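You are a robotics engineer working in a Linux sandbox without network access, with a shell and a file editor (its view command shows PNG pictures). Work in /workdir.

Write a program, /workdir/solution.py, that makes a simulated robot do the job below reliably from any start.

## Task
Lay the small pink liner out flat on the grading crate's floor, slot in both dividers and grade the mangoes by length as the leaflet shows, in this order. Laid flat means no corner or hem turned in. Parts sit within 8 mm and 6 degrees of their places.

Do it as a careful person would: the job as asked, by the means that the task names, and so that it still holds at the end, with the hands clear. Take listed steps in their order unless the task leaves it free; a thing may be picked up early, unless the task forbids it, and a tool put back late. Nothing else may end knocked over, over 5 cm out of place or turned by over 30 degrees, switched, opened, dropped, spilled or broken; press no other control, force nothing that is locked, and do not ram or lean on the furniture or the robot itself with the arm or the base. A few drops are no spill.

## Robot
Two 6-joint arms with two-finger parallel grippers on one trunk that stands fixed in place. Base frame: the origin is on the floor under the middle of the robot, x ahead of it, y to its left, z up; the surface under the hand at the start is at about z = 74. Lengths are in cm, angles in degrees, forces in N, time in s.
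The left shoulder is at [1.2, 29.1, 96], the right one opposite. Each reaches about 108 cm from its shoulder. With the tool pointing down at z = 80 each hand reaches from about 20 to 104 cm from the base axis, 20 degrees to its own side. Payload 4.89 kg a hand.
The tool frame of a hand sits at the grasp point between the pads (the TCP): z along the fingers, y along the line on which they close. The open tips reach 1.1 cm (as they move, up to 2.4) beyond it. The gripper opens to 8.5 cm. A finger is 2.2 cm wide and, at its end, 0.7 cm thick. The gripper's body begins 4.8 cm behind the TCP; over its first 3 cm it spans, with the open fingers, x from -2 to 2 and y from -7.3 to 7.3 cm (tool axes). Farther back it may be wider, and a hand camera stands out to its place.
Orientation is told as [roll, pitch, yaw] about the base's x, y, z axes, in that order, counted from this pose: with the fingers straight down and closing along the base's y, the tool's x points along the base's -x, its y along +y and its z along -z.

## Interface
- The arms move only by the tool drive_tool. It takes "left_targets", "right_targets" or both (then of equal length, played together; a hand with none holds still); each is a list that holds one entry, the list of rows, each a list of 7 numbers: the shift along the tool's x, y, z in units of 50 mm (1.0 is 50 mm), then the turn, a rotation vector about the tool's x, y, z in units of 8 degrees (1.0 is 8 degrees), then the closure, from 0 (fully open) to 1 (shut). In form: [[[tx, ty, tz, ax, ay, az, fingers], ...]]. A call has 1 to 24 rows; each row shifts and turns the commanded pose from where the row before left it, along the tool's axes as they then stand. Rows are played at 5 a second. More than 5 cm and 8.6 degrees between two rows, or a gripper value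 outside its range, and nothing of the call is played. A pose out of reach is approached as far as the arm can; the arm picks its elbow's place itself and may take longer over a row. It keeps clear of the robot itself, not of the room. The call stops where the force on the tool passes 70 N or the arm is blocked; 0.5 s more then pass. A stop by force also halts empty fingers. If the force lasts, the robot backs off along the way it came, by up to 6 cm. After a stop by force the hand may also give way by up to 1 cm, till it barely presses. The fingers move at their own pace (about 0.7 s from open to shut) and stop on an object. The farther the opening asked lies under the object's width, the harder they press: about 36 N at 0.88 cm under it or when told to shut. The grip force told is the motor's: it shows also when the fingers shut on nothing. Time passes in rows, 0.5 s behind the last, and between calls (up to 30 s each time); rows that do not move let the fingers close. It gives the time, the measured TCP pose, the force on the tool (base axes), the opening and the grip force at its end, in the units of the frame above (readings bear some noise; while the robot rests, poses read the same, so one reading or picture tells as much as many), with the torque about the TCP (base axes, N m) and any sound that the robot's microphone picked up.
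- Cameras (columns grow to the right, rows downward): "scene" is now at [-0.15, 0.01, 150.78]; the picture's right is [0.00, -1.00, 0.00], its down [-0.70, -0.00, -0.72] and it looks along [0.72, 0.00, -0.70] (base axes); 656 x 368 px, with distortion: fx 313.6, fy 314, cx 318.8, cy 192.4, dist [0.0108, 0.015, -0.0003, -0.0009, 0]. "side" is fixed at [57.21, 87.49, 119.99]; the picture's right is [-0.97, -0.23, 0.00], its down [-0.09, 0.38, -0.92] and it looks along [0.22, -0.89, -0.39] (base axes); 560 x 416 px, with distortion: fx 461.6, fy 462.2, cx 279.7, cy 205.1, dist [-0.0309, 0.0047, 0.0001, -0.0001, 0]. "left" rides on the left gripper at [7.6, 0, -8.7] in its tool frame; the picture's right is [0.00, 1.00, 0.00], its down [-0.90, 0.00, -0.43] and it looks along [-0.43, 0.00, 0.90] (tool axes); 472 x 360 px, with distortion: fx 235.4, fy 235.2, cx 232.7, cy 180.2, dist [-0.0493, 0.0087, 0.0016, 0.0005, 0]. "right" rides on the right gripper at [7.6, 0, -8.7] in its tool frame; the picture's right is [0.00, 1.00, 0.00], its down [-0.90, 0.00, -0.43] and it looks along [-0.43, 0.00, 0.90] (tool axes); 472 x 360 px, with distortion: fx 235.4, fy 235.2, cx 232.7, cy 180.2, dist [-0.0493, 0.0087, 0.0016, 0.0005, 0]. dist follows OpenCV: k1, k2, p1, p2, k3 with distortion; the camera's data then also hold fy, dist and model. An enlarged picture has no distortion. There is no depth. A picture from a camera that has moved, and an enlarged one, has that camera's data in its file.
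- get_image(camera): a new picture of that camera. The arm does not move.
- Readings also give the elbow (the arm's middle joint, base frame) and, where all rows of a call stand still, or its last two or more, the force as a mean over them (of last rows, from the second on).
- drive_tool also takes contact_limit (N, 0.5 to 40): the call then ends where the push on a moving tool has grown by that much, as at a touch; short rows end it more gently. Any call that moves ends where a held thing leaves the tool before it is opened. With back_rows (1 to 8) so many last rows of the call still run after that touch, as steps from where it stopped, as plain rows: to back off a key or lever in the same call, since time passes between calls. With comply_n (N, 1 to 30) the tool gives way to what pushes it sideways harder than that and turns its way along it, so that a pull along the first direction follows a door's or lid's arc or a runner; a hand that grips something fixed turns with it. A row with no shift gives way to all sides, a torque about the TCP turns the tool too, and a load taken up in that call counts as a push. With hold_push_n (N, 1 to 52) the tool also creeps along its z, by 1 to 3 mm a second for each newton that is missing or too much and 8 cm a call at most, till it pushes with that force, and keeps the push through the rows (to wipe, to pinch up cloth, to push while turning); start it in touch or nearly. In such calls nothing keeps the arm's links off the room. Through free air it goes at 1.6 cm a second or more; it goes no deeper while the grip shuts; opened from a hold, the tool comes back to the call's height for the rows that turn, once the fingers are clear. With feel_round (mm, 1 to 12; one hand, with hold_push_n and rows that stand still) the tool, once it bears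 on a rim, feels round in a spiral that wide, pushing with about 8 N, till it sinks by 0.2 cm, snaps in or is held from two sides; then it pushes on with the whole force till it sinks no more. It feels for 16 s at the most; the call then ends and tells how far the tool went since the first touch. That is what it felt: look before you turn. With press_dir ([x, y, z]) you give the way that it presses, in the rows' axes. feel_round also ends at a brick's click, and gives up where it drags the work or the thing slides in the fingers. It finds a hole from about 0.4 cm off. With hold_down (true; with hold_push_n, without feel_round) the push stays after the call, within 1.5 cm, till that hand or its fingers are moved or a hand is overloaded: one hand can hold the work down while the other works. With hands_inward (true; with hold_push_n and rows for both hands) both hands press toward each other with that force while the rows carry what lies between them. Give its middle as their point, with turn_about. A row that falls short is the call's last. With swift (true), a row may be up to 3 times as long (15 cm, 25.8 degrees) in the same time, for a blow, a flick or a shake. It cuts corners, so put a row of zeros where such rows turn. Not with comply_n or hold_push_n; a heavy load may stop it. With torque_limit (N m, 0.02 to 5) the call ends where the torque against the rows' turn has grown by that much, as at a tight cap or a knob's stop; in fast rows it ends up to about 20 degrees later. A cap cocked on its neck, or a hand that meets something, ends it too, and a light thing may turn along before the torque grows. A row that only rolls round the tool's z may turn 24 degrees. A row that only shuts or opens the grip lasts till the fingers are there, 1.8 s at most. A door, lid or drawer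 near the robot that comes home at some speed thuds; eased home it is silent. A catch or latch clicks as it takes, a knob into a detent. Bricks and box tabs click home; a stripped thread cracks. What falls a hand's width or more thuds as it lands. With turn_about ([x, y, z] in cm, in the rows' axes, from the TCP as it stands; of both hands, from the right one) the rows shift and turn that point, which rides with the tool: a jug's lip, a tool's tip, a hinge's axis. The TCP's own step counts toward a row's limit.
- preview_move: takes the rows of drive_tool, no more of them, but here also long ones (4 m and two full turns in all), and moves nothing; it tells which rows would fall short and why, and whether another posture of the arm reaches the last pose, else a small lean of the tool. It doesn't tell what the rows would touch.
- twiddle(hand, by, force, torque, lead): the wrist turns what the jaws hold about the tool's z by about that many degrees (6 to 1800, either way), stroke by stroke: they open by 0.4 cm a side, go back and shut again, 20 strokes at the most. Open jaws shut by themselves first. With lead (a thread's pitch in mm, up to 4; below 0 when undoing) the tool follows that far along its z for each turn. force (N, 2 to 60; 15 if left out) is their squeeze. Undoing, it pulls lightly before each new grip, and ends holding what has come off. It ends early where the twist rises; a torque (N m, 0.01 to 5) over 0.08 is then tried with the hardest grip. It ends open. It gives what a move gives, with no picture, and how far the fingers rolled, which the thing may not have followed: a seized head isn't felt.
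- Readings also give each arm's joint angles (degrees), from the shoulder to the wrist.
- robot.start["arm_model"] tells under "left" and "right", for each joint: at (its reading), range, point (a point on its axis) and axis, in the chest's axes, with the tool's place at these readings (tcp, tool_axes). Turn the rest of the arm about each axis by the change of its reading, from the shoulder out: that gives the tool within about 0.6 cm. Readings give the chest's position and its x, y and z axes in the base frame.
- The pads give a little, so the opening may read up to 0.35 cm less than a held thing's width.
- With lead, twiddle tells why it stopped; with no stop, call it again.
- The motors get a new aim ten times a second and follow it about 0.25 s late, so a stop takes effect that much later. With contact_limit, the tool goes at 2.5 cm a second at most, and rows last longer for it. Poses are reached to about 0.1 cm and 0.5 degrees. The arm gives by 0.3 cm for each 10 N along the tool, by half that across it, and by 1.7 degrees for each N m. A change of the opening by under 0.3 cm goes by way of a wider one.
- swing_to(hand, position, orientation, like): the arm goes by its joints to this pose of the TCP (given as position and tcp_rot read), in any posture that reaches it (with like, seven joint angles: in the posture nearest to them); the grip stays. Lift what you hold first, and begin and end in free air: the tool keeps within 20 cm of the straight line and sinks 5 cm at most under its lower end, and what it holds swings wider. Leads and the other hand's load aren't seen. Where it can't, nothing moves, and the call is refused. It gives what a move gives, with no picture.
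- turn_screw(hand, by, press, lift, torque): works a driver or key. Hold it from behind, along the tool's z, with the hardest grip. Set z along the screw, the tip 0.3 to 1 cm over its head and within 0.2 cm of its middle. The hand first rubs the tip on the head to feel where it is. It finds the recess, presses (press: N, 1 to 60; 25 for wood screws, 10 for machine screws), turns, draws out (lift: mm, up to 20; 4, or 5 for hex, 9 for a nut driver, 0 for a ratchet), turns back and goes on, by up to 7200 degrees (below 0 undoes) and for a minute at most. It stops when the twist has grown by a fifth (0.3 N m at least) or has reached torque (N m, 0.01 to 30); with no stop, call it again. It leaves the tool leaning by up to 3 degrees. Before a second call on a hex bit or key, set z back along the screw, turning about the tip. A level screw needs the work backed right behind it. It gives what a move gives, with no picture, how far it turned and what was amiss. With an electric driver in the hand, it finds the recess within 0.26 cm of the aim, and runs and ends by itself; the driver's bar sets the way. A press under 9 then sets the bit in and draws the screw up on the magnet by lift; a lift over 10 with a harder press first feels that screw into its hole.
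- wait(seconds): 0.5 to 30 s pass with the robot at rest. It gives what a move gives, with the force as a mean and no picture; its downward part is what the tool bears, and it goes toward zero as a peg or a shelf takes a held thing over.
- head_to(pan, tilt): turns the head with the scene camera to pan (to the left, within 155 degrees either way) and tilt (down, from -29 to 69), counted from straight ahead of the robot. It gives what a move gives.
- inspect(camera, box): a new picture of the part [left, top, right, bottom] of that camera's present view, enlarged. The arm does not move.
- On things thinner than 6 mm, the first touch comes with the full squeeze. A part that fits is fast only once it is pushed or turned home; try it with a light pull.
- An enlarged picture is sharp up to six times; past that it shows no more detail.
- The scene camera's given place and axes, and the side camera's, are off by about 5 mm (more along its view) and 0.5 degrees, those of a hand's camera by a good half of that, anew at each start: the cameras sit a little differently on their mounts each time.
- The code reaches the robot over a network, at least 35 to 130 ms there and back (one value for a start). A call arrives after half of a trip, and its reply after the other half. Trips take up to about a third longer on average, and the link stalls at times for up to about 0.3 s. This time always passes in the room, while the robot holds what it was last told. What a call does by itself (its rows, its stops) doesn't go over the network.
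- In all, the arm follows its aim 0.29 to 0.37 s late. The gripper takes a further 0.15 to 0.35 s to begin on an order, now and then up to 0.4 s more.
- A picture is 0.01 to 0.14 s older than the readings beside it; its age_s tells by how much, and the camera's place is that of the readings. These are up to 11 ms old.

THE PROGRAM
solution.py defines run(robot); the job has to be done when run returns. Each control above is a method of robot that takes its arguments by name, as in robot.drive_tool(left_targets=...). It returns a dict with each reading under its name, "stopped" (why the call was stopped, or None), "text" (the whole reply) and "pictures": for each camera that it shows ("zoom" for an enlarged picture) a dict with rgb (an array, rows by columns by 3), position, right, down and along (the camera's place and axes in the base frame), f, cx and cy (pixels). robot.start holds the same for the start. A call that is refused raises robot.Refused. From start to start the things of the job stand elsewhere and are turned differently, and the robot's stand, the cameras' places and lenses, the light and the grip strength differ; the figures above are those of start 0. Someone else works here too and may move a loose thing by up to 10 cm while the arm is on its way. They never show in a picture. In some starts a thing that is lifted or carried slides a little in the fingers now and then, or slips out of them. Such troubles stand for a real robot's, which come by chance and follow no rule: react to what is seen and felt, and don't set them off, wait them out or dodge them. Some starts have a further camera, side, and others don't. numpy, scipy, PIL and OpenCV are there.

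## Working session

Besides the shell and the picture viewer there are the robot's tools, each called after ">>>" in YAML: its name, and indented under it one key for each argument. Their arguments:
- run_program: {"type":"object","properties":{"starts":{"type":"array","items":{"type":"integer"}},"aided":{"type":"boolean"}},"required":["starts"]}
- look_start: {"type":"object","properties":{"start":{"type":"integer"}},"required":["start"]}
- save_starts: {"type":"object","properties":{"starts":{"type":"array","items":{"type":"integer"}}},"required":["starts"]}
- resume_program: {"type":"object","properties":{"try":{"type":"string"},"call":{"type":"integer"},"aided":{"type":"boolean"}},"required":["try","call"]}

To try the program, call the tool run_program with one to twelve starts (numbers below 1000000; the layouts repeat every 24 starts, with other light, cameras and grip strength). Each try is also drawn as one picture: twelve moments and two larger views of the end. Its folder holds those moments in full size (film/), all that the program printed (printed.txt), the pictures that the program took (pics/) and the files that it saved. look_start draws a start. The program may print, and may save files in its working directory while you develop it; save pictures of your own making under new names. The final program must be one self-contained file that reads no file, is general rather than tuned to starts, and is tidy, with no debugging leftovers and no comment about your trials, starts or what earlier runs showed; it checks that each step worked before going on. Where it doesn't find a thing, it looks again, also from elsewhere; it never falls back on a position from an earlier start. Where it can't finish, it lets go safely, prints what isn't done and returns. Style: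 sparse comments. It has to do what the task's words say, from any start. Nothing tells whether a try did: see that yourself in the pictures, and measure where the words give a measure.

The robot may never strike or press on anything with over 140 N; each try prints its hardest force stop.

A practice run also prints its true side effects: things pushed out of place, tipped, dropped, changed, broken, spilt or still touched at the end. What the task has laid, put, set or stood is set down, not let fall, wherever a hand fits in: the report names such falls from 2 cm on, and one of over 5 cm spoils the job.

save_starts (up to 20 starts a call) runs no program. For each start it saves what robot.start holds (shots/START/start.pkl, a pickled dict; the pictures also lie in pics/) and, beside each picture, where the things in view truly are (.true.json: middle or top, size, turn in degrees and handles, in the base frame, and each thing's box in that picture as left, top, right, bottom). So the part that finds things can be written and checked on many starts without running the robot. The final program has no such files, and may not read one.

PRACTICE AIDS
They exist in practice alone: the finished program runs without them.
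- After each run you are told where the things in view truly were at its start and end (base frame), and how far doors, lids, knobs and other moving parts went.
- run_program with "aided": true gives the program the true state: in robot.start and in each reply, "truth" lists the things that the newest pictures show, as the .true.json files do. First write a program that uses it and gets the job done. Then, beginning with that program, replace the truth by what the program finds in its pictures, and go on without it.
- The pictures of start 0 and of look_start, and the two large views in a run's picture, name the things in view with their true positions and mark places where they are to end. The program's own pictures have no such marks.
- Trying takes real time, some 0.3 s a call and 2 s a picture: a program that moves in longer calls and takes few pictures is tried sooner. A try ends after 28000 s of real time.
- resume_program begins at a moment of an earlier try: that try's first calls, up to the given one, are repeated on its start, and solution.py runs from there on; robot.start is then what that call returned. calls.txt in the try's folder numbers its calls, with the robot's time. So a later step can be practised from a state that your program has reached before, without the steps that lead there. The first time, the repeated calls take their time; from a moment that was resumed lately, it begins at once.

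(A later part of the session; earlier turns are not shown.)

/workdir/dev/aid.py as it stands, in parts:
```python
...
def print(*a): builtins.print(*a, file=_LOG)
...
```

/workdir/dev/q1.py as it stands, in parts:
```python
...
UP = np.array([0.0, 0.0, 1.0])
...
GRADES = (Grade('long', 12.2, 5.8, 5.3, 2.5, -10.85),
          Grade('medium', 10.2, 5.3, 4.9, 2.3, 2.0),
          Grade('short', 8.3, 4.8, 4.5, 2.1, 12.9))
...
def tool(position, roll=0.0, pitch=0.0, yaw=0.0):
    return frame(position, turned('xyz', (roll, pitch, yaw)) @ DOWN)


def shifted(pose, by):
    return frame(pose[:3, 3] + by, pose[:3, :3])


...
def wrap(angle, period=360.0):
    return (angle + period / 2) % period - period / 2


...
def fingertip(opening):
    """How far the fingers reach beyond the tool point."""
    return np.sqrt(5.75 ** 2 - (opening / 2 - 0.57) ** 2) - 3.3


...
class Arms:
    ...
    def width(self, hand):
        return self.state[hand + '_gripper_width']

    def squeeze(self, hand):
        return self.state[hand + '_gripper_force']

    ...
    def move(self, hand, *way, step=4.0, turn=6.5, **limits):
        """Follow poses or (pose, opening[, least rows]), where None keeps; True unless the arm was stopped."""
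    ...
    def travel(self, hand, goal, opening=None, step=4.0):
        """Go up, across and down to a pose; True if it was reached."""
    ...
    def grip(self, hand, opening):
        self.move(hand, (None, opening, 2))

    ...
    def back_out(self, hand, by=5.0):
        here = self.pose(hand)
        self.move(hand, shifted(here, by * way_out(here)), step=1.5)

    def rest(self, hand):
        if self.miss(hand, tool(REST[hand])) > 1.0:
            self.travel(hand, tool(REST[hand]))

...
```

```bash
cd /workdir; for r in 040 039 038; do echo $r; awk '{ if (NR>1) printf "%d:%.1f ", $1, $2-p; p=$2 } END {print ""}' runs/${r}_start142/calls.txt | tail -c 2200; done; cat runs/040_start142/printed.txt | head -3
```

```text
040
2:3.4 3:2.1 4:2.5 5:1.3 6:1.5 7:1.6 8:1.5 9:1.7 10:1.6 11:1.5 12:1.5 13:1.6 14:1.6 15:1.6 16:1.5 17:1.5 18:1.8 19:1.5 20:2.0 21:1.1 22:1.6 23:1.5 24:1.8 25:1.7 26:1.4 27:1.7 28:1.6 29:1.5 30:1.5 31:1.6 32:1.5 33:1.5 34:3.0 35:1.1 36:2.3 37:1.6 38:1.3 39:2.4 40:1.6 41:1.7 42:1.5 43:1.6 44:1.5 45:1.7 46:1.6 47:1.5 48:1.6 49:1.3 50:1.7 51:1.8 52:1.3 53:1.9 54:1.4 55:1.5 56:2.0 57:1.5 58:1.7 59:1.7 60:1.6 61:1.5 62:1.6 63:1.5 64:1.5 65:1.6 66:2.7 67:2.4 68:2.7 69:1.6 70:1.5 71:1.6 72:1.5 73:1.5 74:1.6 75:1.5 76:1.6 77:1.5 78:1.7 79:1.6 80:1.5 81:1.8 82:1.5 83:1.5 84:1.2 85:1.3 86:1.3 87:1.8 88:1.7 89:1.6 90:1.7 91:1.7 92:1.6 93:1.5 94:1.4 95:1.5 96:1.6 97:2.9 98:1.2 99:2.5 100:1.3 101:1.6 102:1.3 103:1.7 104:1.6 105:1.7 106:1.5 107:1.7 108:1.7 109:1.7 110:1.6 111:1.5 112:1.6 113:1.1 114:1.5 115:1.6 116:1.7 117:1.5 118:1.4 119:1.7 120:1.5 121:1.6 122:1.7 123:1.8 124:1.5 125:1.5 126:1.6 127:1.4 128:1.5 129:2.6 130:1.1 131:2.3 132:1.8 133:1.5 134:1.6 135:1.5 136:1.8 137:1.5 138:1.5 139:1.8 140:1.5 141:1.5 142:2.8 143:1.5 144:1.7 145:1.8 146:1.4 147:1.5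 148:1.3 149:1.5 150:1.7 151:1.8 152:1.7 153:1.6 154:1.1 155:1.5 156:1.6 157:1.5 158:1.5 159:1.6 160:1.5 161:3.4 162:0.9 163:3.2 164:0.9 165:2.6 166:1.1 167:2.5 168:2.2 169:1.5 170:2.3 171:1.4 172:1.7 173:1.6 174:1.5 175:1.6 176:2.7 177:1.6 178:2.1 179:1.6 180:1.3 181:2.1 182:1.5 183:2.3 184:2.5 185:2.2 186:1.6 187:1.7 188:1.5 189:1.5 190:1.2 191:1.5 192:1.3 193:1.4 194:1.5 195:1.6 196:1.5 197:2.7 198:1.2 199:2.3 200:2.5 201:1.6 202:1.3 203:1.5 204:1.6 205:1.7 206:1.6 207:1.5 208:1.5 209:1.5 210:1.6 211:1.5 212:1.6 213:1.7 214:1.6 215:1.5 216:1.7 217:1.6 218:1.9 219:1.7 220:1.6 221:1.5 222:1.7 223:1.4 224:1.5 225:1.5 226:1.6 227:1.5 228:1.6 
039
.7 72:1.8 73:2.5 74:3.3 75:3.4 76:0.1 77:1.4 78:5.6 79:1.0 80:1.5 81:2.0 82:4.7 83:1.1 84:3.5 85:1.2 86:0.1 87:4.0 88:1.1 89:3.2 90:0.1 91:2.3 92:1.1 93:2.8 94:1.8 95:2.5 96:2.8 97:1.1 98:3.4 99:1.1 100:0.2 101:1.4 102:5.5 103:1.0 104:1.5 105:2.0 106:4.1 107:1.1 108:3.4 109:0.1 110:4.1 111:1.1 112:0.1 113:2.5 114:1.1 115:0.1 116:6.4 117:1.1 118:0.2 119:6.1 120:1.1 121:0.1 122:7.4 123:1.1 124:0.2 125:8.3 126:1.2 127:0.3 128:4.2 129:1.1 130:0.2 131:4.3 132:1.6 133:2.1 134:1.2 135:5.6 136:1.1 137:5.6 138:1.6 139:2.4 140:1.6 141:2.7 142:0.2 143:7.6 144:3.9 145:0.2 146:6.7 147:1.2 148:0.1 149:4.4 150:1.6 151:1.5 152:1.1 153:5.6 154:5.6 155:1.5 156:1.6 157:1.5 158:5.7 159:2.5 160:0.2 161:5.3 162:0.2 163:3.6 164:0.1 165:4.4 166:1.5 167:2.4 168:1.1 169:3.8 170:1.1 171:5.6 172:1.7 173:1.5 174:1.6 175:5.5 176:2.0 177:0.1 178:2.0 179:0.2 180:6.3 181:1.1 182:0.2 183:4.3 184:1.6 185:2.1 186:1.2 187:5.3 188:5.6 189:1.8 190:1.5 191:1.5 192:2.2 193:0.1 194:8.2 195:4.0 196:0.1 197:6.5 198:1.1 199:1.2 200:0.1 201:4.4 202:1.5 203:2.1 204:1.2 205:4.9 206:5.5 207:1.9 208:1.5 209:1.5 210:5.6 211:2.5 212:0.2 213:4.9 214:0.2 215:2.5 216:0.1 217:4.4 218:1.6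 219:1.5 220:1.1 221:5.0 222:5.5 223:1.8 224:1.6 225:1.6 226:2.5 227:0.1 228:7.6 229:2.2 230:0.2 231:4.5 232:1.5 233:1.7 234:1.2 235:1.3 236:1.5 237:1.6 238:5.5 239:2.6 240:0.3 241:6.1 242:4.0 243:0.1 244:6.6 245:1.7 246:0.2 247:4.4 248:1.5 249:2.4 250:1.1 251:5.1 252:1.2 253:5.5 254:1.8 255:1.6 256:1.5 257:2.5 258:0.2 259:6.3 260:1.2 261:0.1 262:2.6 263:1.2 264:0.1 265:4.4 266:1.3 267:2.1 268:1.2 269:4.7 270:5.6 271:1.8 272:1.5 273:1.6 274:5.5 275:2.6 276:0.1 277:5.0 278:0.1 279:2.4 280:0.1 281:4.4 282:1.5 283:1.6 284:1.1 285:4.8 286:1.1 287:5.5 288:1.5 289:1.6 290:1.5 291:5.6 292:2.5 293:0.2 294:7.3 295:2.1 296:0.2 297:4.4 298:1.9 299:2.1 300:1.2 301:1.3 302:1.6 303:1.5 304:5.5 305:2.5 306:0.2 307:6.0 308:4.0 309:0.1 310:5.9 311:0.2 312:4.3 313:2.2 314:1.3 315:2.3 316:1.6 317:2.4 318:1.5 319:1.7 320:1.7 321:2.1 322:1.8 323:1.5 324:2.1 325:1.7 326:1.6 327:1.5 328:2.4 329:1.3 330:2.3 331:1.6 332:1.5 333:1.6 334:1.3 335:1.5 336:1.6 337:1.5 338:1.7 339:1.5 340:1.6 341:1.5 342:1.5 343:1.6 344:1.5 345:1.5 346:1.6 347:1.8 348:1.5 349:1.5 
038
 58:2.4 59:1.3 60:3.0 61:0.1 62:1.7 63:0.1 64:4.0 65:1.2 66:1.1 67:0.1 68:3.4 69:0.1 70:2.2 71:2.7 72:1.8 73:2.5 74:3.3 75:3.4 76:0.1 77:1.4 78:5.6 79:1.0 80:1.5 81:2.0 82:4.7 83:1.1 84:3.5 85:1.2 86:0.1 87:4.0 88:1.1 89:3.2 90:0.1 91:2.3 92:1.1 93:2.8 94:1.8 95:2.5 96:2.8 97:1.1 98:3.4 99:1.1 100:0.2 101:1.4 102:5.5 103:1.0 104:1.5 105:2.0 106:4.1 107:1.1 108:3.4 109:0.1 110:4.1 111:1.1 112:0.1 113:2.5 114:1.1 115:0.1 116:6.4 117:1.1 118:0.2 119:6.1 120:1.1 121:0.1 122:7.4 123:1.1 124:0.2 125:8.3 126:1.2 127:0.3 128:4.2 129:1.1 130:0.2 131:4.3 132:1.6 133:2.1 134:1.2 135:5.6 136:1.1 137:5.6 138:1.6 139:2.4 140:1.6 141:2.7 142:0.2 143:7.6 144:3.9 145:0.2 146:6.7 147:1.2 148:0.1 149:4.4 150:1.6 151:1.5 152:1.1 153:5.6 154:5.6 155:1.5 156:1.6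 157:1.5 158:5.7 159:2.5 160:0.2 161:5.3 162:0.2 163:3.6 164:0.1 165:4.4 166:1.5 167:2.4 168:1.1 169:3.8 170:1.1 171:5.6 172:1.7 173:1.5 174:1.6 175:5.5 176:2.0 177:0.1 178:2.0 179:0.2 180:6.3 181:1.1 182:0.2 183:4.3 184:1.6 185:2.1 186:1.2 187:5.3 188:5.6 189:1.8 190:1.5 191:1.5 192:2.2 193:0.1 194:8.2 195:4.0 196:0.1 197:6.5 198:1.1 199:1.2 200:0.1 201:4.4 202:1.5 203:2.1 204:1.2 205:4.9 206:5.5 207:1.9 208:1.5 209:1.5 210:5.6 211:2.5 212:0.2 213:4.9 214:0.2 215:2.5 216:0.1 217:4.4 218:1.6 219:1.5 220:1.1 221:5.0 222:5.5 223:1.8 224:1.6 225:1.6 226:2.5 227:0.1 228:7.6 229:2.2 230:0.2 231:4.5 232:1.5 233:1.7 234:1.2 235:1.3 236:1.5 237:1.6 238:5.5 239:2.6 240:0.3 241:6.1 242:4.0 243:0.1 244:6.6 245:1.7 246:0.2 247:4.4 248:1.5 249:2.4 250:1.1 251:5.1 252:1.2 253:5.5 254:1.8 255:1.6 256:1.5 257:2.5 258:0.2 259:6.3 260:1.2 261:0.1 262:2.6 263:1.2 264:0.1 265:4.4 266:1.3 267:2.1 268:1.2 269:4.7 270:5.6 271:1.8 272:1.5 273:1.6 274:5.5 275:2.6 276:0.1 277:5.0 278:0.1 279:2.4 280:0.1 281:4.4 282:1.5 283:1.6 284:1.1 285:4.8 286:1.1 287:5.5 288:1.5 289:1.6 290:1.5 291:5.6 292:2.5 293:0.2 294:7.3 295:2.1 296:0.2 297:4.4 298:1.9 299:2.1 300:1.2 301:1.3 302:1.6 303:1.5 304:5.5 305:2.5 306:0.2 307:6.0 308:4.0 309:0.1 310:5.9 311:0.2 312:4.3 313:1.6 314:2.5 315:1.6 316:1.8 317:1.6 318:2.1 319:1.7 320:1.5 321:1.6 322:1.4 323:1.6 324:1.6 325:1.6 326:1.6 327:1.6 328:1.5 329:1.7 330:1.6 331:1.6 332:1.6 333:1.6 334:1.7 335:1.7 336:1.7 337:1.7 
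long direct 5.32/0.0 5.32/0.0 5.31/0.0 5.32/0.0 5.32/0.0 5.32/0.1
   contact 5.61/0.0>5.31/0.0 5.60/0.2>5.21/0.1 5.61/0.2>5.18/0.1 5.59/0.1>5.19/0.1
   direct 5.19/0.0 5.19/0.0
```

```bash
cd /workdir; cat > dev/x2.py <<'E'

def run(robot):
    a = Arms(robot)
    T = [t for t in robot.get_image(camera='scene')['truth'] if 'mango' in t['name'] and t['centre'][1] < -40 and t['centre'][0] < 95]
    a.rest('left')
    def g(o, dz):
        t = a.state['time_s']
        r = robot.drive_tool(right_targets=[[[0, 0, dz / 5, 0, 0, 0, 1 - o / 8.54]]])
        s = '%.2f/%.1f' % (r['right_gripper_width'], r['right_gripper_force'])
        a.state = r2 = robot.wait(seconds=1.0); a.asked['right'] = o
        return '[%.1f]' % (r['time_s'] - t) + s + '>%.2f/%.1f' % (a.width('right'), a.squeeze('right'))
    for k, t in enumerate(T):
        gr = [g_ for g_ in GRADES if t['name'].startswith(g_.name)][0]
        W = gr.width - (0 if gr.name == 'short' else 0.13)
        P = tool(np.array(t['centre']) + (0, 0, fingertip(gr.width - 0.3) - 1.4), yaw=wrap(t['yaw'], 180))
        if not a.travel('right', shifted(P, 8 * UP), gr.width + 1): print('no'); continue
        a.move('right', P, step=1)
        out = []
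        for i in range(12):
            out.append(g(W - 0.4, -0.06)); g(gr.width + (1.0 if i % 2 else 0.5), 0.06)
        print(gr.name, *out); out = []
        a.back_out('right')
E
cat dev/q1.py dev/x2.py > solution.py
```

```text
(no output)
```

>>> run_program:
  starts: [142]
  aided: true

```text
start 142: the program ran to its end; ended at 416 s after 259 calls; force stops 0; side effects: grade long1 broken; grade long2 broken; grade short1 broken; grade short2 broken; picture: runs/041_start142/film.png
truly, at the start (base frame, cm): small pink liner middle [80.0, 35.5, 74.1], its own corners [[63.9, 24.5, 74.0], [96.8, 25.7, 74.0], [96.1, 46.5, 74.0], [63.1, 45.4, 74.0]], 100% lying open; grading crate's floor top [79.0, -8.0, 74.8], turned -90.0 degrees; crate divider middle [79.4, 20.0, 79.1], turned -7.0 degrees; crate divider middle [78.9, 16.4, 79.1], turned -7.0 degrees; long netted mango middle [69.3, -33.8, 76.5], turned -4.0 degrees; long netted mango middle [93.8, -44.2, 76.5], turned 178.0 degrees; long netted mango middle [80.7, -53.6, 76.5], turned -5.0 degrees; medium netted mango middle [82.8, -33.5, 76.3], turned 177.0 degrees; medium netted mango middle [68.1, -43.3, 76.3], turned 1.0 degrees; medium netted mango middle [98.8, -53.7, 76.3], turned -23.0 degrees; short netted mango middle [98.2, -35.2, 76.1], turned 13.0 degrees; short netted mango middle [81.1, -44.2, 76.1], turned -177.0 degrees; short netted mango middle [67.9, -56.4, 76.1], turned -174.0 degrees; grading crate middle [79.0, -8.0, 79.5], turned -90.0 degrees; divider holder middle [79.1, 18.2, 75.1], turned -7.0 degrees
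truly, at the end (base frame, cm): small pink liner middle [80.0, 35.5, 74.1], its own corners [[63.9, 24.5, 74.0], [96.8, 25.7, 74.0], [96.1, 46.5, 74.0], [63.1, 45.4, 74.0]], 100% lying open; grading crate's floor top [79.0, -8.0, 74.8], turned -90.0 degrees; crate divider middle [79.4, 20.0, 79.1], turned -7.0 degrees; crate divider middle [78.9, 16.4, 79.1], turned -7.0 degrees; long netted mango middle [69.3, -33.8, 76.5], turned -4.0 degrees; long netted mango middle [93.8, -44.3, 76.5], turned 178.0 degrees; long netted mango middle [80.6, -53.4, 76.5], turned -4.0 degrees; medium netted mango middle [82.8, -33.5, 76.3], turned 177.0 degrees; medium netted mango middle [68.0, -43.4, 76.3], turned 1.0 degrees; medium netted mango middle [98.8, -53.7, 76.3], turned -23.0 degrees; short netted mango middle [98.2, -35.2, 76.1], turned 13.0 degrees; short netted mango middle [81.0, -44.1, 76.1], turned -177.0 degrees; short netted mango middle [68.1, -56.3, 76.1], turned -175.0 degrees
long [1.3]5.40/5.7>5.40/5.9 [1.5]5.36/7.0>5.39/7.7 [1.4]5.43/5.5>5.43/5.9 [2.4]5.38/6.3>5.38/6.3 [2.5]5.41/6.1>5.41/6.5 [2.5]5.33/0.1>5.33/0.2 [1.3]5.22/0.0>5.22/0.1 [1.4]5.22/0.2>5.22/0.0 [1.3]5.23/0.1>5.23/0.5 [1.2]5.26/0.1>5.26/0.0 [1.3]5.24/0.0>5.24/0.2 [1.1]5.26/0.0>5.26/0.1
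long [1.4]5.46/5.8>5.46/5.9 [1.5]5.37/7.0>5.37/6.7 [1.3]5.38/8.1>5.38/7.9 [1.5]5.43/6.7>5.43/6.8 [2.4]5.35/0.2>5.35/0.3 [1.4]5.32/0.0>5.32/0.1 [1.5]5.32/0.0>5.32/0.1 [1.1]5.33/0.0>5.33/0.0 [1.4]5.33/0.1>5.33/0.0 [1.3]5.33/0.0>5.33/0.1 [1.5]5.31/0.1>5.31/0.1 [1.3]5.32/0.0>5.32/0.0
medium [2.8]4.85/3.1>4.85/2.8 [1.5]4.83/3.6>4.83/3.3 [1.3]4.83/4.7>4.83/4.2 [1.5]4.80/4.2>4.80/4.6 [1.4]4.79/4.0>4.79/4.5 [1.5]4.79/4.4>4.79/4.4 [1.4]4.82/4.6>4.82/4.9 [1.3]4.81/5.2>4.81/4.9 [1.3]4.83/3.3>4.83/3.2 [1.2]4.85/2.0>4.85/3.5 [1.3]4.86/3.3>4.86/3.7 [1.4]4.82/4.0>4.82/4.5
short [1.3]4.61/7.7>4.61/8.1 [1.4]4.64/7.8>4.64/7.6 [1.3]4.64/7.9>4.64/8.0 [1.4]4.64/7.7>4.64/7.7 [1.3]4.70/7.9>4.63/9.4 [2.1]4.64/8.0>4.64/9.7 [2.1]4.60/9.6>4.60/9.2 [2.1]4.66/7.9>4.58/9.6 [1.4]4.16/24.4>4.44/1.6 [1.3]4.43/0.6>4.43/0.8 [1.2]4.40/1.8>4.40/1.5 [1.3]4.44/1.5>4.44/1.3
short [2.3]4.64/9.9>4.64/9.7 [2.0]4.61/10.0>4.61/10.3 [1.3]4.67/8.8>4.67/8.5 [2.1]4.62/9.7>4.62/10.4 [2.1]4.65/9.1>4.65/9.4 [2.4]4.63/9.0>4.63/9.3 [2.3]4.67/7.4>4.61/9.5 [2.6]4.60/11.2>4.60/9.7 [2.2]4.59/9.1>4.59/9.1 [2.6]4.63/0.1>4.40/1.1 [1.3]4.42/0.7>4.42/0.3 [1.3]4.45/0.1>4.45/0.4
```

```bash
cd /workdir; cat > dev/x2.py <<'E'

def run(robot):
    a = Arms(robot)
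    T = [t for t in robot.get_image(camera='scene')['truth'] if 'mango' in t['name'] and t['centre'][1] < -40 and t['centre'][0] < 95]
    a.rest('left')
    r = robot.preview_move(right_targets=[[[0, 0, 0, 0, 0, 0, 0]]]); print(list(r))
    def g(o, turn):
        t = a.state['time_s']
        r = robot.drive_tool(right_targets=[[[0, 0, 0, 0, turn / 8, 0, 1 - o / 8.54]]])
        s = '[%.1f]%.2f/%.0f' % (r['time_s'] - t, r['right_gripper_width'], r['right_gripper_force'])
        for i in range(3 if turn > 0 else 1):
            a.state = r2 = robot.wait(seconds=0.5); a.asked['right'] = o
            s += '>%.2f/%.0f' % (a.width('right'), a.squeeze('right'))
        return s
    for k, t in enumerate(T):
        gr = [g_ for g_ in GRADES if t['name'].startswith(g_.name)][0]
        W = gr.width - (0 if gr.name == 'short' else 0.13)
        P = tool(np.array(t['centre']) + (0, 0, fingertip(gr.width - 0.3) - 1.4), yaw=wrap(t['yaw'], 180))
        if not a.travel('right', shifted(P, 8 * UP), gr.width + 1): print('no'); continue
        a.move('right', P, step=1)
        out = []
        for i in range(12):
            out.append(g(W - 0.4, 3)); g(gr.width + (1.0 if i % 2 else 0.5), -3)
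        print(gr.name, *out); out = []
        a.back_out('right')
E
cat dev/q1.py dev/x2.py > solution.py
```

```text
(no output)
```

>>> run_program:
  starts: [142]
  aided: true

```text
start 142: the program ran to its end; ended at 498 s after 380 calls; force stops 0; side effects: grade long2 broken; grade medium1 broken; grade short2 broken; picture: runs/042_start142/film.png
truly, at the start (base frame, cm): small pink liner middle [80.0, 35.5, 74.1], its own corners [[63.9, 24.5, 74.0], [96.8, 25.7, 74.0], [96.1, 46.5, 74.0], [63.1, 45.4, 74.0]], 100% lying open; grading crate's floor top [79.0, -8.0, 74.8], turned -90.0 degrees; crate divider middle [79.4, 20.0, 79.1], turned -7.0 degrees; crate divider middle [78.9, 16.4, 79.1], turned -7.0 degrees; long netted mango middle [69.3, -33.8, 76.5], turned -4.0 degrees; long netted mango middle [93.8, -44.2, 76.5], turned 178.0 degrees; long netted mango middle [80.7, -53.6, 76.5], turned -5.0 degrees; medium netted mango middle [82.8, -33.5, 76.3], turned 177.0 degrees; medium netted mango middle [68.1, -43.3, 76.3], turned 1.0 degrees; medium netted mango middle [98.8, -53.7, 76.3], turned -23.0 degrees; short netted mango middle [98.2, -35.2, 76.1], turned 13.0 degrees; short netted mango middle [81.1, -44.2, 76.1], turned -177.0 degrees; short netted mango middle [67.9, -56.4, 76.1], turned -174.0 degrees; grading crate middle [79.0, -8.0, 79.5], turned -90.0 degrees; divider holder middle [79.1, 18.2, 75.1], turned -7.0 degrees
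truly, at the end (base frame, cm): small pink liner middle [80.0, 35.5, 74.1], its own corners [[63.9, 24.5, 74.0], [96.8, 25.7, 74.0], [96.1, 46.5, 74.0], [63.1, 45.4, 74.0]], 100% lying open; grading crate's floor top [79.0, -8.0, 74.8], turned -90.0 degrees; crate divider middle [79.4, 20.0, 79.1], turned -7.0 degrees; crate divider middle [78.9, 16.4, 79.1], turned -7.0 degrees; long netted mango middle [69.3, -33.8, 76.5], turned -4.0 degrees; long netted mango middle [93.9, -44.3, 76.5], turned 179.0 degrees; long netted mango middle [80.6, -53.5, 76.5], turned -4.0 degrees; medium netted mango middle [82.8, -33.5, 76.3], turned 177.0 degrees; medium netted mango middle [67.9, -43.4, 76.3], turned 1.0 degrees; medium netted mango middle [98.8, -53.7, 76.3], turned -23.0 degrees; short netted mango middle [98.2, -35.2, 76.1], turned 13.0 degrees; short netted mango middle [80.9, -44.4, 76.1], turned -177.0 degrees; short netted mango middle [68.0, -56.3, 76.1], turned -175.0 degrees
['stopped', 'text', 'every row is in reach', 'truth', 'pictures']
long [1.6]5.39/6>5.39/6>5.39/6>5.39/6 [1.5]4.83/20>5.27/0>5.27/0>5.27/0 [1.5]5.29/0>5.29/0>5.29/0>5.29/0 [1.5]5.29/0>5.29/0>5.29/1>5.29/0 [1.5]5.28/0>5.28/0>5.28/0>5.28/0 [1.6]5.28/0>5.28/0>5.28/0>5.28/0 [1.5]5.27/0>5.27/0>5.27/0>5.27/0 [1.5]5.29/0>5.29/0>5.29/0>5.29/0 [1.5]5.27/0>5.27/0>5.27/0>5.27/0 [1.5]5.29/0>5.29/0>5.29/0>5.29/0 [1.5]5.32/0>5.32/0>5.32/0>5.32/0 [1.6]5.31/0>5.31/0>5.31/0>5.31/0
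long [1.7]4.81/18>5.70/0>5.28/0>5.28/0 [1.6]5.28/0>5.28/0>5.28/0>5.28/0 [1.5]5.28/0>5.28/0>5.28/0>5.28/0 [1.5]5.27/0>5.27/0>5.27/0>5.27/0 [1.5]5.28/0>5.28/0>5.28/0>5.28/0 [1.6]5.29/0>5.29/0>5.29/0>5.29/0 [1.7]5.28/1>5.28/0>5.28/0>5.28/0 [1.5]5.30/0>5.30/0>5.30/0>5.30/0 [1.5]5.29/0>5.29/0>5.29/0>5.29/0 [1.5]5.29/0>5.29/0>5.29/0>5.29/0 [1.6]5.25/0>5.25/0>5.25/0>5.25/0 [1.5]5.32/0>5.32/0>5.32/0>5.29/0
medium [1.5]4.44/24>5.14/0>4.82/1>4.82/0 [1.6]4.79/0>4.79/0>4.79/0>4.79/0 [1.5]4.78/0>4.78/0>4.78/0>4.78/0 [1.6]4.79/0>4.79/0>4.79/0>4.79/0 [1.6]4.79/0>4.79/0>4.79/0>4.79/0 [1.5]4.78/1>4.78/0>4.78/1>4.78/1 [1.5]4.76/0>4.76/1>4.76/0>4.76/1 [1.5]4.77/1>4.77/1>4.77/1>4.77/0 [1.5]4.80/1>4.80/0>4.80/0>4.80/0 [1.6]4.81/0>4.81/0>4.81/0>4.81/0 [1.6]4.80/0>4.80/0>4.80/0>4.80/0 [1.6]4.81/1>4.81/0>4.81/0>4.81/1
short [1.5]4.54/13>4.63/10>4.63/10>4.63/10 [1.5]4.61/5>4.67/8>4.67/8>4.67/8 [1.6]4.68/11>4.59/10>4.59/10>4.59/10 [1.6]4.57/14>4.64/8>4.64/8>4.64/8 [1.5]4.68/8>4.68/9>4.68/8>4.68/8 [1.6]4.61/10>4.61/10>4.61/10>4.61/10 [1.6]4.59/10>4.59/11>4.59/11>4.59/11 [1.6]4.62/14>4.66/10>4.66/11>4.66/10 [1.6]4.57/13>4.66/10>4.66/10>4.66/9 [1.6]4.63/9>4.63/8>4.63/8>4.63/8 [1.7]4.67/8>4.65/10>4.65/10>4.65/10 [1.6]4.59/12>4.62/9>4.62/10>4.62/10
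short [1.5]4.65/9>4.65/8>4.65/8>4.65/9 [1.5]4.65/8>4.65/8>4.65/8>4.65/8 [1.7]4.64/8>4.62/10>4.62/10>4.62/10 [1.6]4.06/22>4.39/0>4.39/0>4.39/0 [1.6]4.41/0>4.41/0>4.41/0>4.41/0 [1.5]4.44/0>4.44/0>4.44/0>4.44/0 [1.5]4.41/0>4.41/0>4.41/0>4.41/0 [1.5]4.44/0>4.44/0>4.44/0>4.44/0 [1.5]4.45/0>4.45/0>4.45/0>4.45/0 [1.5]4.45/0>4.45/0>4.45/0>4.45/0 [1.6]4.45/0>4.45/0>4.45/0>4.45/0 [1.5]4.45/0>4.45/0>4.45/0>4.45/0
```

```bash
cd /workdir; cat > dev/x2.py <<'E'

def run(robot):
    a = Arms(robot); log = open('log.txt', 'w', buffering=1)
    TT = robot.get_image(camera='scene')['truth']
    cy = [t for t in TT if 'floor' in t['name']][0]['top'][1]
    T = [t for t in TT if 'mango' in t['name'] and t['centre'][1] < cy - 31 and t['centre'][0] < 95]
    a.rest('left')
    def g(o):
        t = a.state['time_s']; a.grip('right', o)
        return '[%.1f]%.2f/%.0f' % (a.state['time_s'] - t, a.width('right'), a.squeeze('right'))
    for k, t in enumerate(T):
        gr = [g_ for g_ in GRADES if t['name'].startswith(g_.name)][0]; W = gr.width
        P = tool(np.array(t['centre']) + (0, 0, fingertip(gr.width - 0.3) - 1.4), yaw=wrap(t['yaw'], 180))
        if not a.travel('right', shifted(P, 8 * UP), gr.width + 1): continue
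        a.move('right', P, step=1)
        for i in range(15):
            kind = (i + k) % 3
            pre, under = ((0.3, 0.65), (None, 0.65), (0.3, 0.4 if gr.name == 'short' else 0.53))[kind]
            s = g(W + pre) if pre else ''
            s += ' ' + g(W - under); f = a.squeeze('right')
            a.state = robot.wait(seconds=0.5)
            print(k, gr.name, i, 'ABC'[kind], s, '>%.2f/%.0f' % (a.width('right'), a.squeeze('right')), file=log)
            if a.squeeze('right') < 2.5 or f > 18: break
            g(W + 1.0)
        g(W + 1.0)
        a.back_out('right')
E
cat dev/q1.py dev/x2.py > solution.py
```

```text
(no output)
```

>>> run_program:
  starts: [142,124,136,140]
  aided: true

```text
start 142: the program ran to its end; ended at 225 s after 136 calls; force stops 0; side effects: grade long1 broken; grade long2 broken; grade medium1 broken; grade short1 broken; grade short2 broken; picture: runs/043_start142/film.png
truly, at the start (base frame, cm): small pink liner middle [80.0, 35.5, 74.1], its own corners [[63.9, 24.5, 74.0], [96.8, 25.7, 74.0], [96.1, 46.5, 74.0], [63.1, 45.4, 74.0]], 100% lying open; grading crate's floor top [79.0, -8.0, 74.8], turned -90.0 degrees; crate divider middle [79.4, 20.0, 79.1], turned -7.0 degrees; crate divider middle [78.9, 16.4, 79.1], turned -7.0 degrees; long netted mango middle [69.3, -33.8, 76.5], turned -4.0 degrees; long netted mango middle [93.8, -44.2, 76.5], turned 178.0 degrees; long netted mango middle [80.7, -53.6, 76.5], turned -5.0 degrees; medium netted mango middle [82.8, -33.5, 76.3], turned 177.0 degrees; medium netted mango middle [68.1, -43.3, 76.3], turned 1.0 degrees; medium netted mango middle [98.8, -53.7, 76.3], turned -23.0 degrees; short netted mango middle [98.2, -35.2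, 76.1], turned 13.0 degrees; short netted mango middle [81.1, -44.2, 76.1], turned -177.0 degrees; short netted mango middle [67.9, -56.4, 76.1], turned -174.0 degrees; grading crate middle [79.0, -8.0, 79.5], turned -90.0 degrees; divider holder middle [79.1, 18.2, 75.1], turned -7.0 degrees
truly, at the end (base frame, cm): small pink liner middle [80.0, 35.5, 74.1], its own corners [[63.9, 24.5, 74.0], [96.8, 25.7, 74.0], [96.1, 46.5, 74.0], [63.1, 45.4, 74.0]], 100% lying open; grading crate's floor top [79.0, -8.0, 74.8], turned -90.0 degrees; crate divider middle [79.4, 20.0, 79.1], turned -7.0 degrees; crate divider middle [78.9, 16.4, 79.1], turned -7.0 degrees; long netted mango middle [69.3, -33.8, 76.5], turned -4.0 degrees; long netted mango middle [93.8, -44.2, 76.5], turned 178.0 degrees; long netted mango middle [80.6, -53.7, 76.5], turned -5.0 degrees; medium netted mango middle [82.8, -33.5, 76.3], turned 177.0 degrees; medium netted mango middle [67.9, -43.3, 76.3], turned 2.0 degrees; medium netted mango middle [98.8, -53.7, 76.3], turned -23.0 degrees; short netted mango middle [98.2, -35.2, 76.1], turned 13.0 degrees; short netted mango middle [81.2, -44.3, 76.1], turned -176.0 degrees; short netted mango middle [67.9, -56.2, 76.1], turned -176.0 degrees

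start 124: the program ran to its end; ended at 365 s after 238 calls; force stops 0; side effects: none; picture: runs/043_start124/film.png
truly, at the start (base frame, cm): small pink liner middle [85.0, 40.5, 74.1], its own corners [[68.9, 29.5, 74.0], [101.9, 30.6, 74.0], [101.1, 51.5, 74.0], [68.2, 50.4, 74.0]], 100% lying open; grading crate's floor top [84.0, -3.0, 74.8], turned -90.0 degrees; crate divider middle [80.6, 25.9, 79.1], turned -3.0 degrees; crate divider middle [80.5, 22.3, 79.1], turned -3.0 degrees; long netted mango middle [73.3, -30.3, 76.5], turned 3.0 degrees; long netted mango middle [98.8, -39.2, 76.5], turned 178.0 degrees; long netted mango middle [85.5, -50.9, 76.5], turned -17.0 degrees; medium netted mango middle [89.5, -30.9, 76.3], turned 179.0 degrees; medium netted mango middle [73.2, -38.8, 76.3], turned -4.0 degrees; medium netted mango middle [102.5, -50.8, 76.3], turned 25.0 degrees; short netted mango middle [102.9, -29.6, 76.1], turned -15.0 degrees; short netted mango middle [86.2, -41.6, 76.1], turned -180.0 degrees; short netted mango middle [72.1, -46.9, 76.1], turned -180.0 degrees; grading crate middle [84.0, -3.0, 79.5], turned -90.0 degrees; divider holder middle [80.5, 24.1, 75.1], turned -3.0 degrees
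truly, at the end (base frame, cm): small pink liner middle [85.0, 40.5, 74.1], its own corners [[68.9, 29.5, 74.0], [101.9, 30.6, 74.0], [101.1, 51.5, 74.0], [68.2, 50.4, 74.0]], 100% lying open; grading crate's floor top [84.0, -3.0, 74.8], turned -90.0 degrees; crate divider middle [80.6, 25.9, 79.1], turned -3.0 degrees; crate divider middle [80.5, 22.3, 79.1], turned -3.0 degrees; long netted mango middle [73.3, -30.3, 76.5], turned 3.0 degrees; long netted mango middle [98.8, -39.2, 76.5], turned 178.0 degrees; long netted mango middle [85.3, -51.0, 76.5], turned -18.0 degrees; medium netted mango middle [89.5, -30.9, 76.3], turned 179.0 degrees; medium netted mango middle [73.1, -38.8, 76.3], turned -4.0 degrees; medium netted mango middle [102.5, -50.8, 76.3], turned 25.0 degrees; short netted mango middle [102.9, -29.6, 76.1], turned -15.0 degrees; short netted mango middle [86.3, -41.6, 76.1], turned 180.0 degrees; short netted mango middle [72.2, -46.7, 76.1], turned 179.0 degrees

start 136: the program ran to its end; ended at 251 s after 165 calls; force stops 0; side effects: grade long2 broken; grade short2 broken; picture: runs/043_start136/film.png
truly, at the start (base frame, cm): small pink liner middle [80.0, 40.5, 74.1], its own corners [[63.9, 29.5, 74.0], [96.9, 30.6, 74.0], [96.1, 51.5, 74.0], [63.2, 50.4, 74.0]], 100% lying open; grading crate's floor top [80.1, -4.1, 74.8], turned -179.0 degrees; crate divider middle [76.3, 18.8, 79.1], turned 9.0 degrees; crate divider middle [76.8, 15.3, 79.1], turned 9.0 degrees; long netted mango middle [69.2, -27.8, 76.5], turned 24.0 degrees; long netted mango middle [96.2, -39.6, 76.5], turned 176.0 degrees; long netted mango middle [80.3, -47.8, 76.5], turned -3.0 degrees; medium netted mango middle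 [83.6, -28.6, 76.3], turned 173.0 degrees; medium netted mango middle [67.9, -38.3, 76.3], turned -3.0 degrees; medium netted mango middle [98.0, -51.4, 76.3], turned 8.0 degrees; short netted mango middle [102.2, -28.0, 76.1], turned -33.0 degrees; short netted mango middle [80.1, -38.0, 76.1], turned 178.0 degrees; short netted mango middle [65.1, -49.0, 76.1], turned 175.0 degrees; grading crate middle [80.1, -4.1, 79.5], turned -179.0 degrees; divider holder middle [76.6, 17.1, 75.1], turned 9.0 degrees
truly, at the end (base frame, cm): small pink liner middle [80.0, 40.5, 74.1], its own corners [[63.9, 29.5, 74.0], [96.9, 30.6, 74.0], [96.1, 51.5, 74.0], [63.2, 50.4, 74.0]], 100% lying open; grading crate's floor top [80.1, -4.1, 74.8], turned -179.0 degrees; crate divider middle [76.3, 18.8, 79.1], turned 9.0 degrees; crate divider middle [76.8, 15.3, 79.1], turned 9.0 degrees; long netted mango middle [69.2, -27.8, 76.5], turned 24.0 degrees; long netted mango middle [96.2, -39.6, 76.5], turned 176.0 degrees; long netted mango middle [80.2, -47.7, 76.5], turned -3.0 degrees; medium netted mango middle [83.6, -28.6, 76.3], turned 173.0 degrees; medium netted mango middle [67.7, -38.3, 76.3], turned -3.0 degrees; medium netted mango middle [98.0, -51.4, 76.3], turned 8.0 degrees; short netted mango middle [102.2, -28.0, 76.1], turned -33.0 degrees; short netted mango middle [80.2, -37.9, 76.1], turned 176.0 degrees; short netted mango middle [65.2, -49.1, 76.1], turned 175.0 degrees

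start 140: the program ran to its end; ended at 446 s after 297 calls; force stops 0; side effects: none; picture: runs/043_start140/film.png
truly, at the start (base frame, cm): small pink liner middle [80.0, 40.5, 74.1], its own corners [[63.9, 29.5, 74.0], [96.8, 30.7, 74.0], [96.1, 51.5, 74.0], [63.1, 50.4, 74.0]], 100% lying open; grading crate's floor top [79.0, -3.0, 74.8], turned -90.0 degrees; crate divider middle [79.9, 25.5, 79.1], turned 4.0 degrees; crate divider middle [80.1, 21.9, 79.1], turned 4.0 degrees; long netted mango middle [70.2, -30.6, 76.5], turned 2.0 degrees; long netted mango middle [94.2, -39.1, 76.5], turned -176.0 degrees; long netted mango middle [80.5, -49.2, 76.5], turned -5.0 degrees; medium netted mango middle [84.3, -30.1, 76.3], turned -178.0 degrees; medium netted mango middle [67.8, -39.0, 76.3], turned -5.0 degrees; medium netted mango middle [95.9, -47.5, 76.3], turned 6.0 degrees; short netted mango middle [98.0, -30.5, 76.1], turned -12.0 degrees; short netted mango middle [81.4, -38.7, 76.1], turned 178.0 degrees; short netted mango middle [66.9, -51.9, 76.1], turned -165.0 degrees; grading crate middle [79.0, -3.0, 79.5], turned -90.0 degrees; divider holder middle [80.0, 23.7, 75.1], turned 4.0 degrees
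truly, at the end (base frame, cm): small pink liner middle [80.0, 40.5, 74.1], its own corners [[63.9, 29.5, 74.0], [96.8, 30.7, 74.0], [96.1, 51.5, 74.0], [63.1, 50.4, 74.0]], 100% lying open; grading crate's floor top [79.0, -3.0, 74.8], turned -90.0 degrees; crate divider middle [79.9, 25.5, 79.1], turned 4.0 degrees; crate divider middle [80.1, 21.9, 79.1], turned 4.0 degrees; long netted mango middle [70.2, -30.6, 76.5], turned 2.0 degrees; long netted mango middle [94.3, -39.0, 76.5], turned -177.0 degrees; long netted mango middle [80.3, -49.3, 76.5], turned -5.0 degrees; medium netted mango middle [84.3, -30.1, 76.3], turned -178.0 degrees; medium netted mango middle [67.5, -38.7, 76.3], turned -4.0 degrees; medium netted mango middle [95.9, -47.5, 76.3], turned 6.0 degrees; short netted mango middle [98.0, -30.5, 76.1], turned -12.0 degrees; short netted mango middle [81.5, -38.9, 76.1], turned 178.0 degrees; short netted mango middle [67.0, -51.9, 76.1], turned -165.0 degrees
```

```bash
cd /workdir; cat runs/043_start142/log.txt; echo; cat runs/043_start136/log.txt; echo; awk 'NR%4==0' runs/043_start124/log.txt
```

```text
0 long 0 A [1.4]6.11/0 [2.1]5.35/10 >5.35/10
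0 long 1 B  [2.3]5.32/9 >5.32/9
0 long 2 C [1.5]6.09/0 [2.4]5.29/0 >5.29/0
1 long 0 B  [1.8]5.36/8 >5.36/8
1 long 1 C [1.6]6.11/0 [1.5]5.40/6 >5.40/6
1 long 2 A [1.5]6.08/0 [1.7]5.31/10 >5.31/11
1 long 3 B  [2.4]5.36/8 >5.36/8
1 long 4 C [1.5]6.14/0 [2.3]5.33/0 >5.33/0
2 medium 0 C [1.3]5.63/0 [1.6]4.98/7 >4.98/7
2 medium 1 A [1.5]5.59/0 [2.3]4.90/11 >4.90/11
2 medium 2 B  [2.3]4.88/10 >4.88/10
2 medium 3 C [1.5]5.65/0 [1.7]4.96/7 >4.96/8
2 medium 4 A [1.6]5.60/0 [2.3]4.88/10 >4.88/11
2 medium 5 B  [2.1]4.87/10 >4.87/10
2 medium 6 C [1.6]5.63/0 [1.5]4.97/7 >4.97/7
2 medium 7 A [1.4]5.58/0 [2.1]4.86/11 >4.86/11
2 medium 8 B  [2.1]4.84/12 >4.84/13
2 medium 9 C [1.5]5.60/0 [2.7]4.79/2 >4.79/3
2 medium 10 A [1.5]5.59/0 [1.7]4.66/4 >4.66/5
2 medium 11 B  [1.7]4.67/4 >4.67/4
2 medium 12 C [2.1]5.59/0 [1.5]4.80/2 >4.80/1
3 short 0 A [1.3]5.08/0 [2.3]4.43/14 >4.43/14
3 short 1 B  [2.6]4.45/12 >4.45/12
3 short 2 C [1.5]5.02/0 [1.4]4.57/6 >4.57/5
3 short 3 A [1.5]5.09/0 [2.2]4.44/14 >4.44/13
3 short 4 B  [2.2]4.44/13 >4.44/13
3 short 5 C [1.6]5.14/0 [2.4]4.58/5 >4.47/8
3 short 6 A [1.5]5.10/0 [2.2]4.45/14 >4.45/13
3 short 7 B  [2.1]4.40/11 >4.40/11
3 short 8 C [1.4]5.12/0 [2.4]4.44/1 >4.44/1
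4 short 0 B  [2.2]4.45/14 >4.45/14
4 short 1 C [1.5]5.12/0 [2.4]4.44/0 >4.44/0

0 long 0 A [1.5]6.14/0 [1.5]5.35/8 >5.35/8
0 long 1 B  [1.5]5.36/9 >5.36/8
0 long 2 C [1.4]6.11/0 [1.5]5.43/6 >5.43/6
0 long 3 A [1.3]6.09/0 [2.4]5.26/0 >5.19/0
1 medium 0 B  [1.5]4.87/10 >4.87/10
1 medium 1 C [1.9]5.67/0 [1.5]4.96/7 >4.96/7
1 medium 2 A [2.0]5.58/0 [1.7]4.89/11 >4.89/11
1 medium 3 B  [2.4]4.88/10 >4.88/11
1 medium 4 C [1.4]5.59/0 [1.7]4.92/8 >4.92/8
1 medium 5 A [1.5]5.61/0 [2.2]4.83/11 >4.83/11
1 medium 6 B  [2.2]4.86/12 >4.86/11
1 medium 7 C [1.5]5.60/0 [2.1]4.91/5 >4.91/4
1 medium 8 A [1.5]5.54/0 [1.7]4.79/10 >4.79/11
1 medium 9 B  [1.7]4.88/9 >4.88/9
1 medium 10 C [2.0]5.60/0 [1.7]4.90/7 >4.90/7
1 medium 11 A [1.5]5.63/0 [1.5]4.83/7 >4.83/7
1 medium 12 B  [1.6]4.85/8 >4.85/8
1 medium 13 C [1.5]5.62/0 [1.7]4.88/6 >4.88/7
1 medium 14 A [1.5]5.55/0 [1.5]4.78/10 >4.78/10
2 short 0 C [1.5]5.08/0 [1.5]4.62/8 >4.62/8
2 short 1 A [1.5]5.09/0 [2.7]4.39/11 >4.39/11
2 short 2 B  [2.4]4.41/10 >4.41/10
2 short 3 C [1.5]5.13/0 [1.6]4.47/6 >4.47/6
2 short 4 A [1.5]5.15/0 [1.5]4.39/9 >4.39/9
2 short 5 B  [1.5]4.41/9 >4.41/8
2 short 6 C [1.5]5.13/0 [1.7]4.50/5 >4.50/5
2 short 7 A [1.5]5.14/0 [1.6]4.38/8 >4.38/8
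2 short 8 B  [1.5]4.43/9 >4.43/8
2 short 9 C [1.5]5.11/0 [1.7]4.49/5 >4.49/6
2 short 10 A [1.7]5.09/0 [1.9]4.42/8 >4.42/9
2 short 11 B  [1.6]4.39/8 >4.39/8
2 short 12 C [1.3]5.13/0 [1.3]4.46/6 >4.46/6
2 short 13 A [1.5]5.09/0 [1.5]4.38/9 >4.38/9
2 short 14 B  [1.5]4.42/8 >4.42/9
3 short 0 A [1.5]5.11/0 [2.1]4.46/14 >4.46/14
3 short 1 B  [2.4]4.43/11 >4.43/11
3 short 2 C [1.4]5.12/0 [1.8]4.51/6 >4.51/6
3 short 3 A [1.5]5.12/0 [2.2]4.40/11 >4.40/12
3 short 4 B  [2.1]4.41/11 >4.41/11
3 short 5 C [1.5]5.11/0 [2.3]4.39/0 >4.39/0

0 long 3 A [1.4]6.10/0 [1.5]5.39/7 >5.39/8
0 long 7 B  [2.1]5.41/7 >5.41/7
0 long 11 C [1.3]6.05/0 [1.5]5.43/5 >5.43/5
1 medium 0 B  [2.3]4.96/8 >4.96/8
1 medium 4 C [2.1]5.66/0 [1.5]5.01/6 >5.01/6
1 medium 8 A [1.8]5.61/0 [1.5]4.94/8 >4.94/8
1 medium 12 B  [2.0]4.94/7 >4.94/8
2 short 1 A [1.6]5.12/0 [1.5]4.59/11 >4.59/11
2 short 5 B  [2.3]4.56/11 >4.56/11
2 short 9 C [1.5]5.07/0 [1.5]4.64/6 >4.64/7
2 short 13 A [1.5]5.07/0 [2.1]4.57/10 >4.57/10
3 short 2 C [1.5]5.13/0 [1.5]4.68/6 >4.68/7
3 short 6 A [1.3]5.07/0 [2.0]4.62/12 >4.62/12
3 short 10 B  [2.0]4.59/13 >4.59/12
3 short 14 C [1.7]5.12/0 [1.5]4.67/7 >4.67/6
```

```bash
cd /workdir; python3 - <<'E'
import re,glob
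for r in sorted(glob.glob('runs/034_*')):
    T={int(l.split()[0]):float(l.split()[1]) for l in open(r+'/calls.txt')}
    out=[]
    for l in open(r+'/log.txt'):
        m=re.search(r"c(\d+) p\d+ grip_softly \(\w+, 'w ([\d.]+) of ([\d.]+)', ([\d.]+)",l)
        if m:
            c=int(m[1]); out.append((m[3],T[c-1]-T[c-2],T[c]-T[c-1],float(m[2])-float(m[3])+.65,float(m[4])))
    import numpy as np
    if out: print(r[-3:],'gain %.0f'%np.median([o[4]/o[3] for o in out]),' '.join('%s[%.1f %.1f]%.2f/%.0f'%(o[0][0]+o[0][2],*o[1:]) for o in out if o[2]>2.5 or o[4]<8 or o[1]>2.1))
E
```

```text
123 gain 34 53[1.5 1.5]0.20/8
124 gain 26 58[1.5 1.5]0.25/6 58[1.5 1.5]0.30/8 53[1.5 1.4]0.28/7
130 gain 35 48[1.5 1.5]0.20/7 58[1.9 1.6]0.12/4
132 gain 38 
133 gain 37 
135 gain 37 48[2.1 1.5]0.29/9
136 gain 43 53[1.5 1.5]0.18/7
138 gain 34 48[2.1 1.5]0.30/9 53[2.1 1.5]0.30/11
139 gain 33 
140 gain 28 58[1.6 1.5]0.30/8 58[1.5 1.6]0.22/6 58[1.5 1.6]0.23/6 48[1.5 1.7]0.30/8 48[1.5 1.8]0.23/7 48[1.6 1.3]0.28/8
142 gain 45 48[1.5 1.6]0.21/6
```

```bash
cd /workdir; cat > dev/x2.py <<'E'

def run(robot):
    a = Arms(robot); log = open('log.txt', 'w', buffering=1)
    TT = robot.get_image(camera='scene')['truth']
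    cy = [t for t in TT if 'floor' in t['name']][0]['top'][1]
    T = [t for t in TT if 'mango' in t['name'] and t['centre'][1] < cy - 31 and t['centre'][0] < 95]
    a.rest('left')
    def g(*os, dz=None):
        t = a.state['time_s']
        a.state = robot.drive_tool(right_targets=[[[0, 0, (dz[i] if dz else 0) / 5, 0, 0, 0, 1 - o / 8.54] for i, o in enumerate(os)]]); a.asked['right'] = os[-1]
        return '[%.1f]%.2f/%.0f' % (a.state['time_s'] - t, a.width('right'), a.squeeze('right'))
    for k, t in enumerate(T):
        gr = [g_ for g_ in GRADES if t['name'].startswith(g_.name)][0]; W = gr.width
        W0 = W + (0.08 if gr.name == 'short' else -0.14)
        P = tool(np.array(t['centre']) + (0, 0, fingertip(gr.width - 0.3) - 1.4), yaw=wrap(t['yaw'], 180))
        if not a.travel('right', shifted(P, 8 * UP), gr.width + 1): continue
        a.move('right', P, step=1)
        for i in range(25):
            kind = 'CRLMD'[(i + k) % 5]; o = W0 - 0.42
            if kind == 'C': s = g(o, o)
            if kind == 'R': s = g(o + 0.88, o + 0.44, o, o)
            if kind == 'L': s = g(*[o] * 12)
            if kind == 'M': s = g(*[o] * 10, dz=[-0.15, -0.15, 0.15, 0.15] * 2 + [-0.15, 0.15])
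            if kind == 'D': o = W0 - 0.68; s = g(o, o)
            a.state = robot.wait(seconds=1.0)
            w, f = a.width('right'), a.squeeze('right')
            new = w + f / 32 if f > 1.5 else w - 0.08
            print(k, gr.name, i, kind, 'ask %.2f' % o, s, '>%.2f/%.0f' % (w, f), 'W0 %.2f' % new, 'EVENT' if new < W0 - 0.2 else '', file=log)
            W0 = new if new < W0 - 0.2 else 0.6 * W0 + 0.4 * new
            g(W0 + 0.9, W0 + 0.9)
            if W0 < W - 2: break
        g(W + 1.0)
        a.back_out('right')
E
cat dev/q1.py dev/x2.py > solution.py
```

```text
(no output)
```

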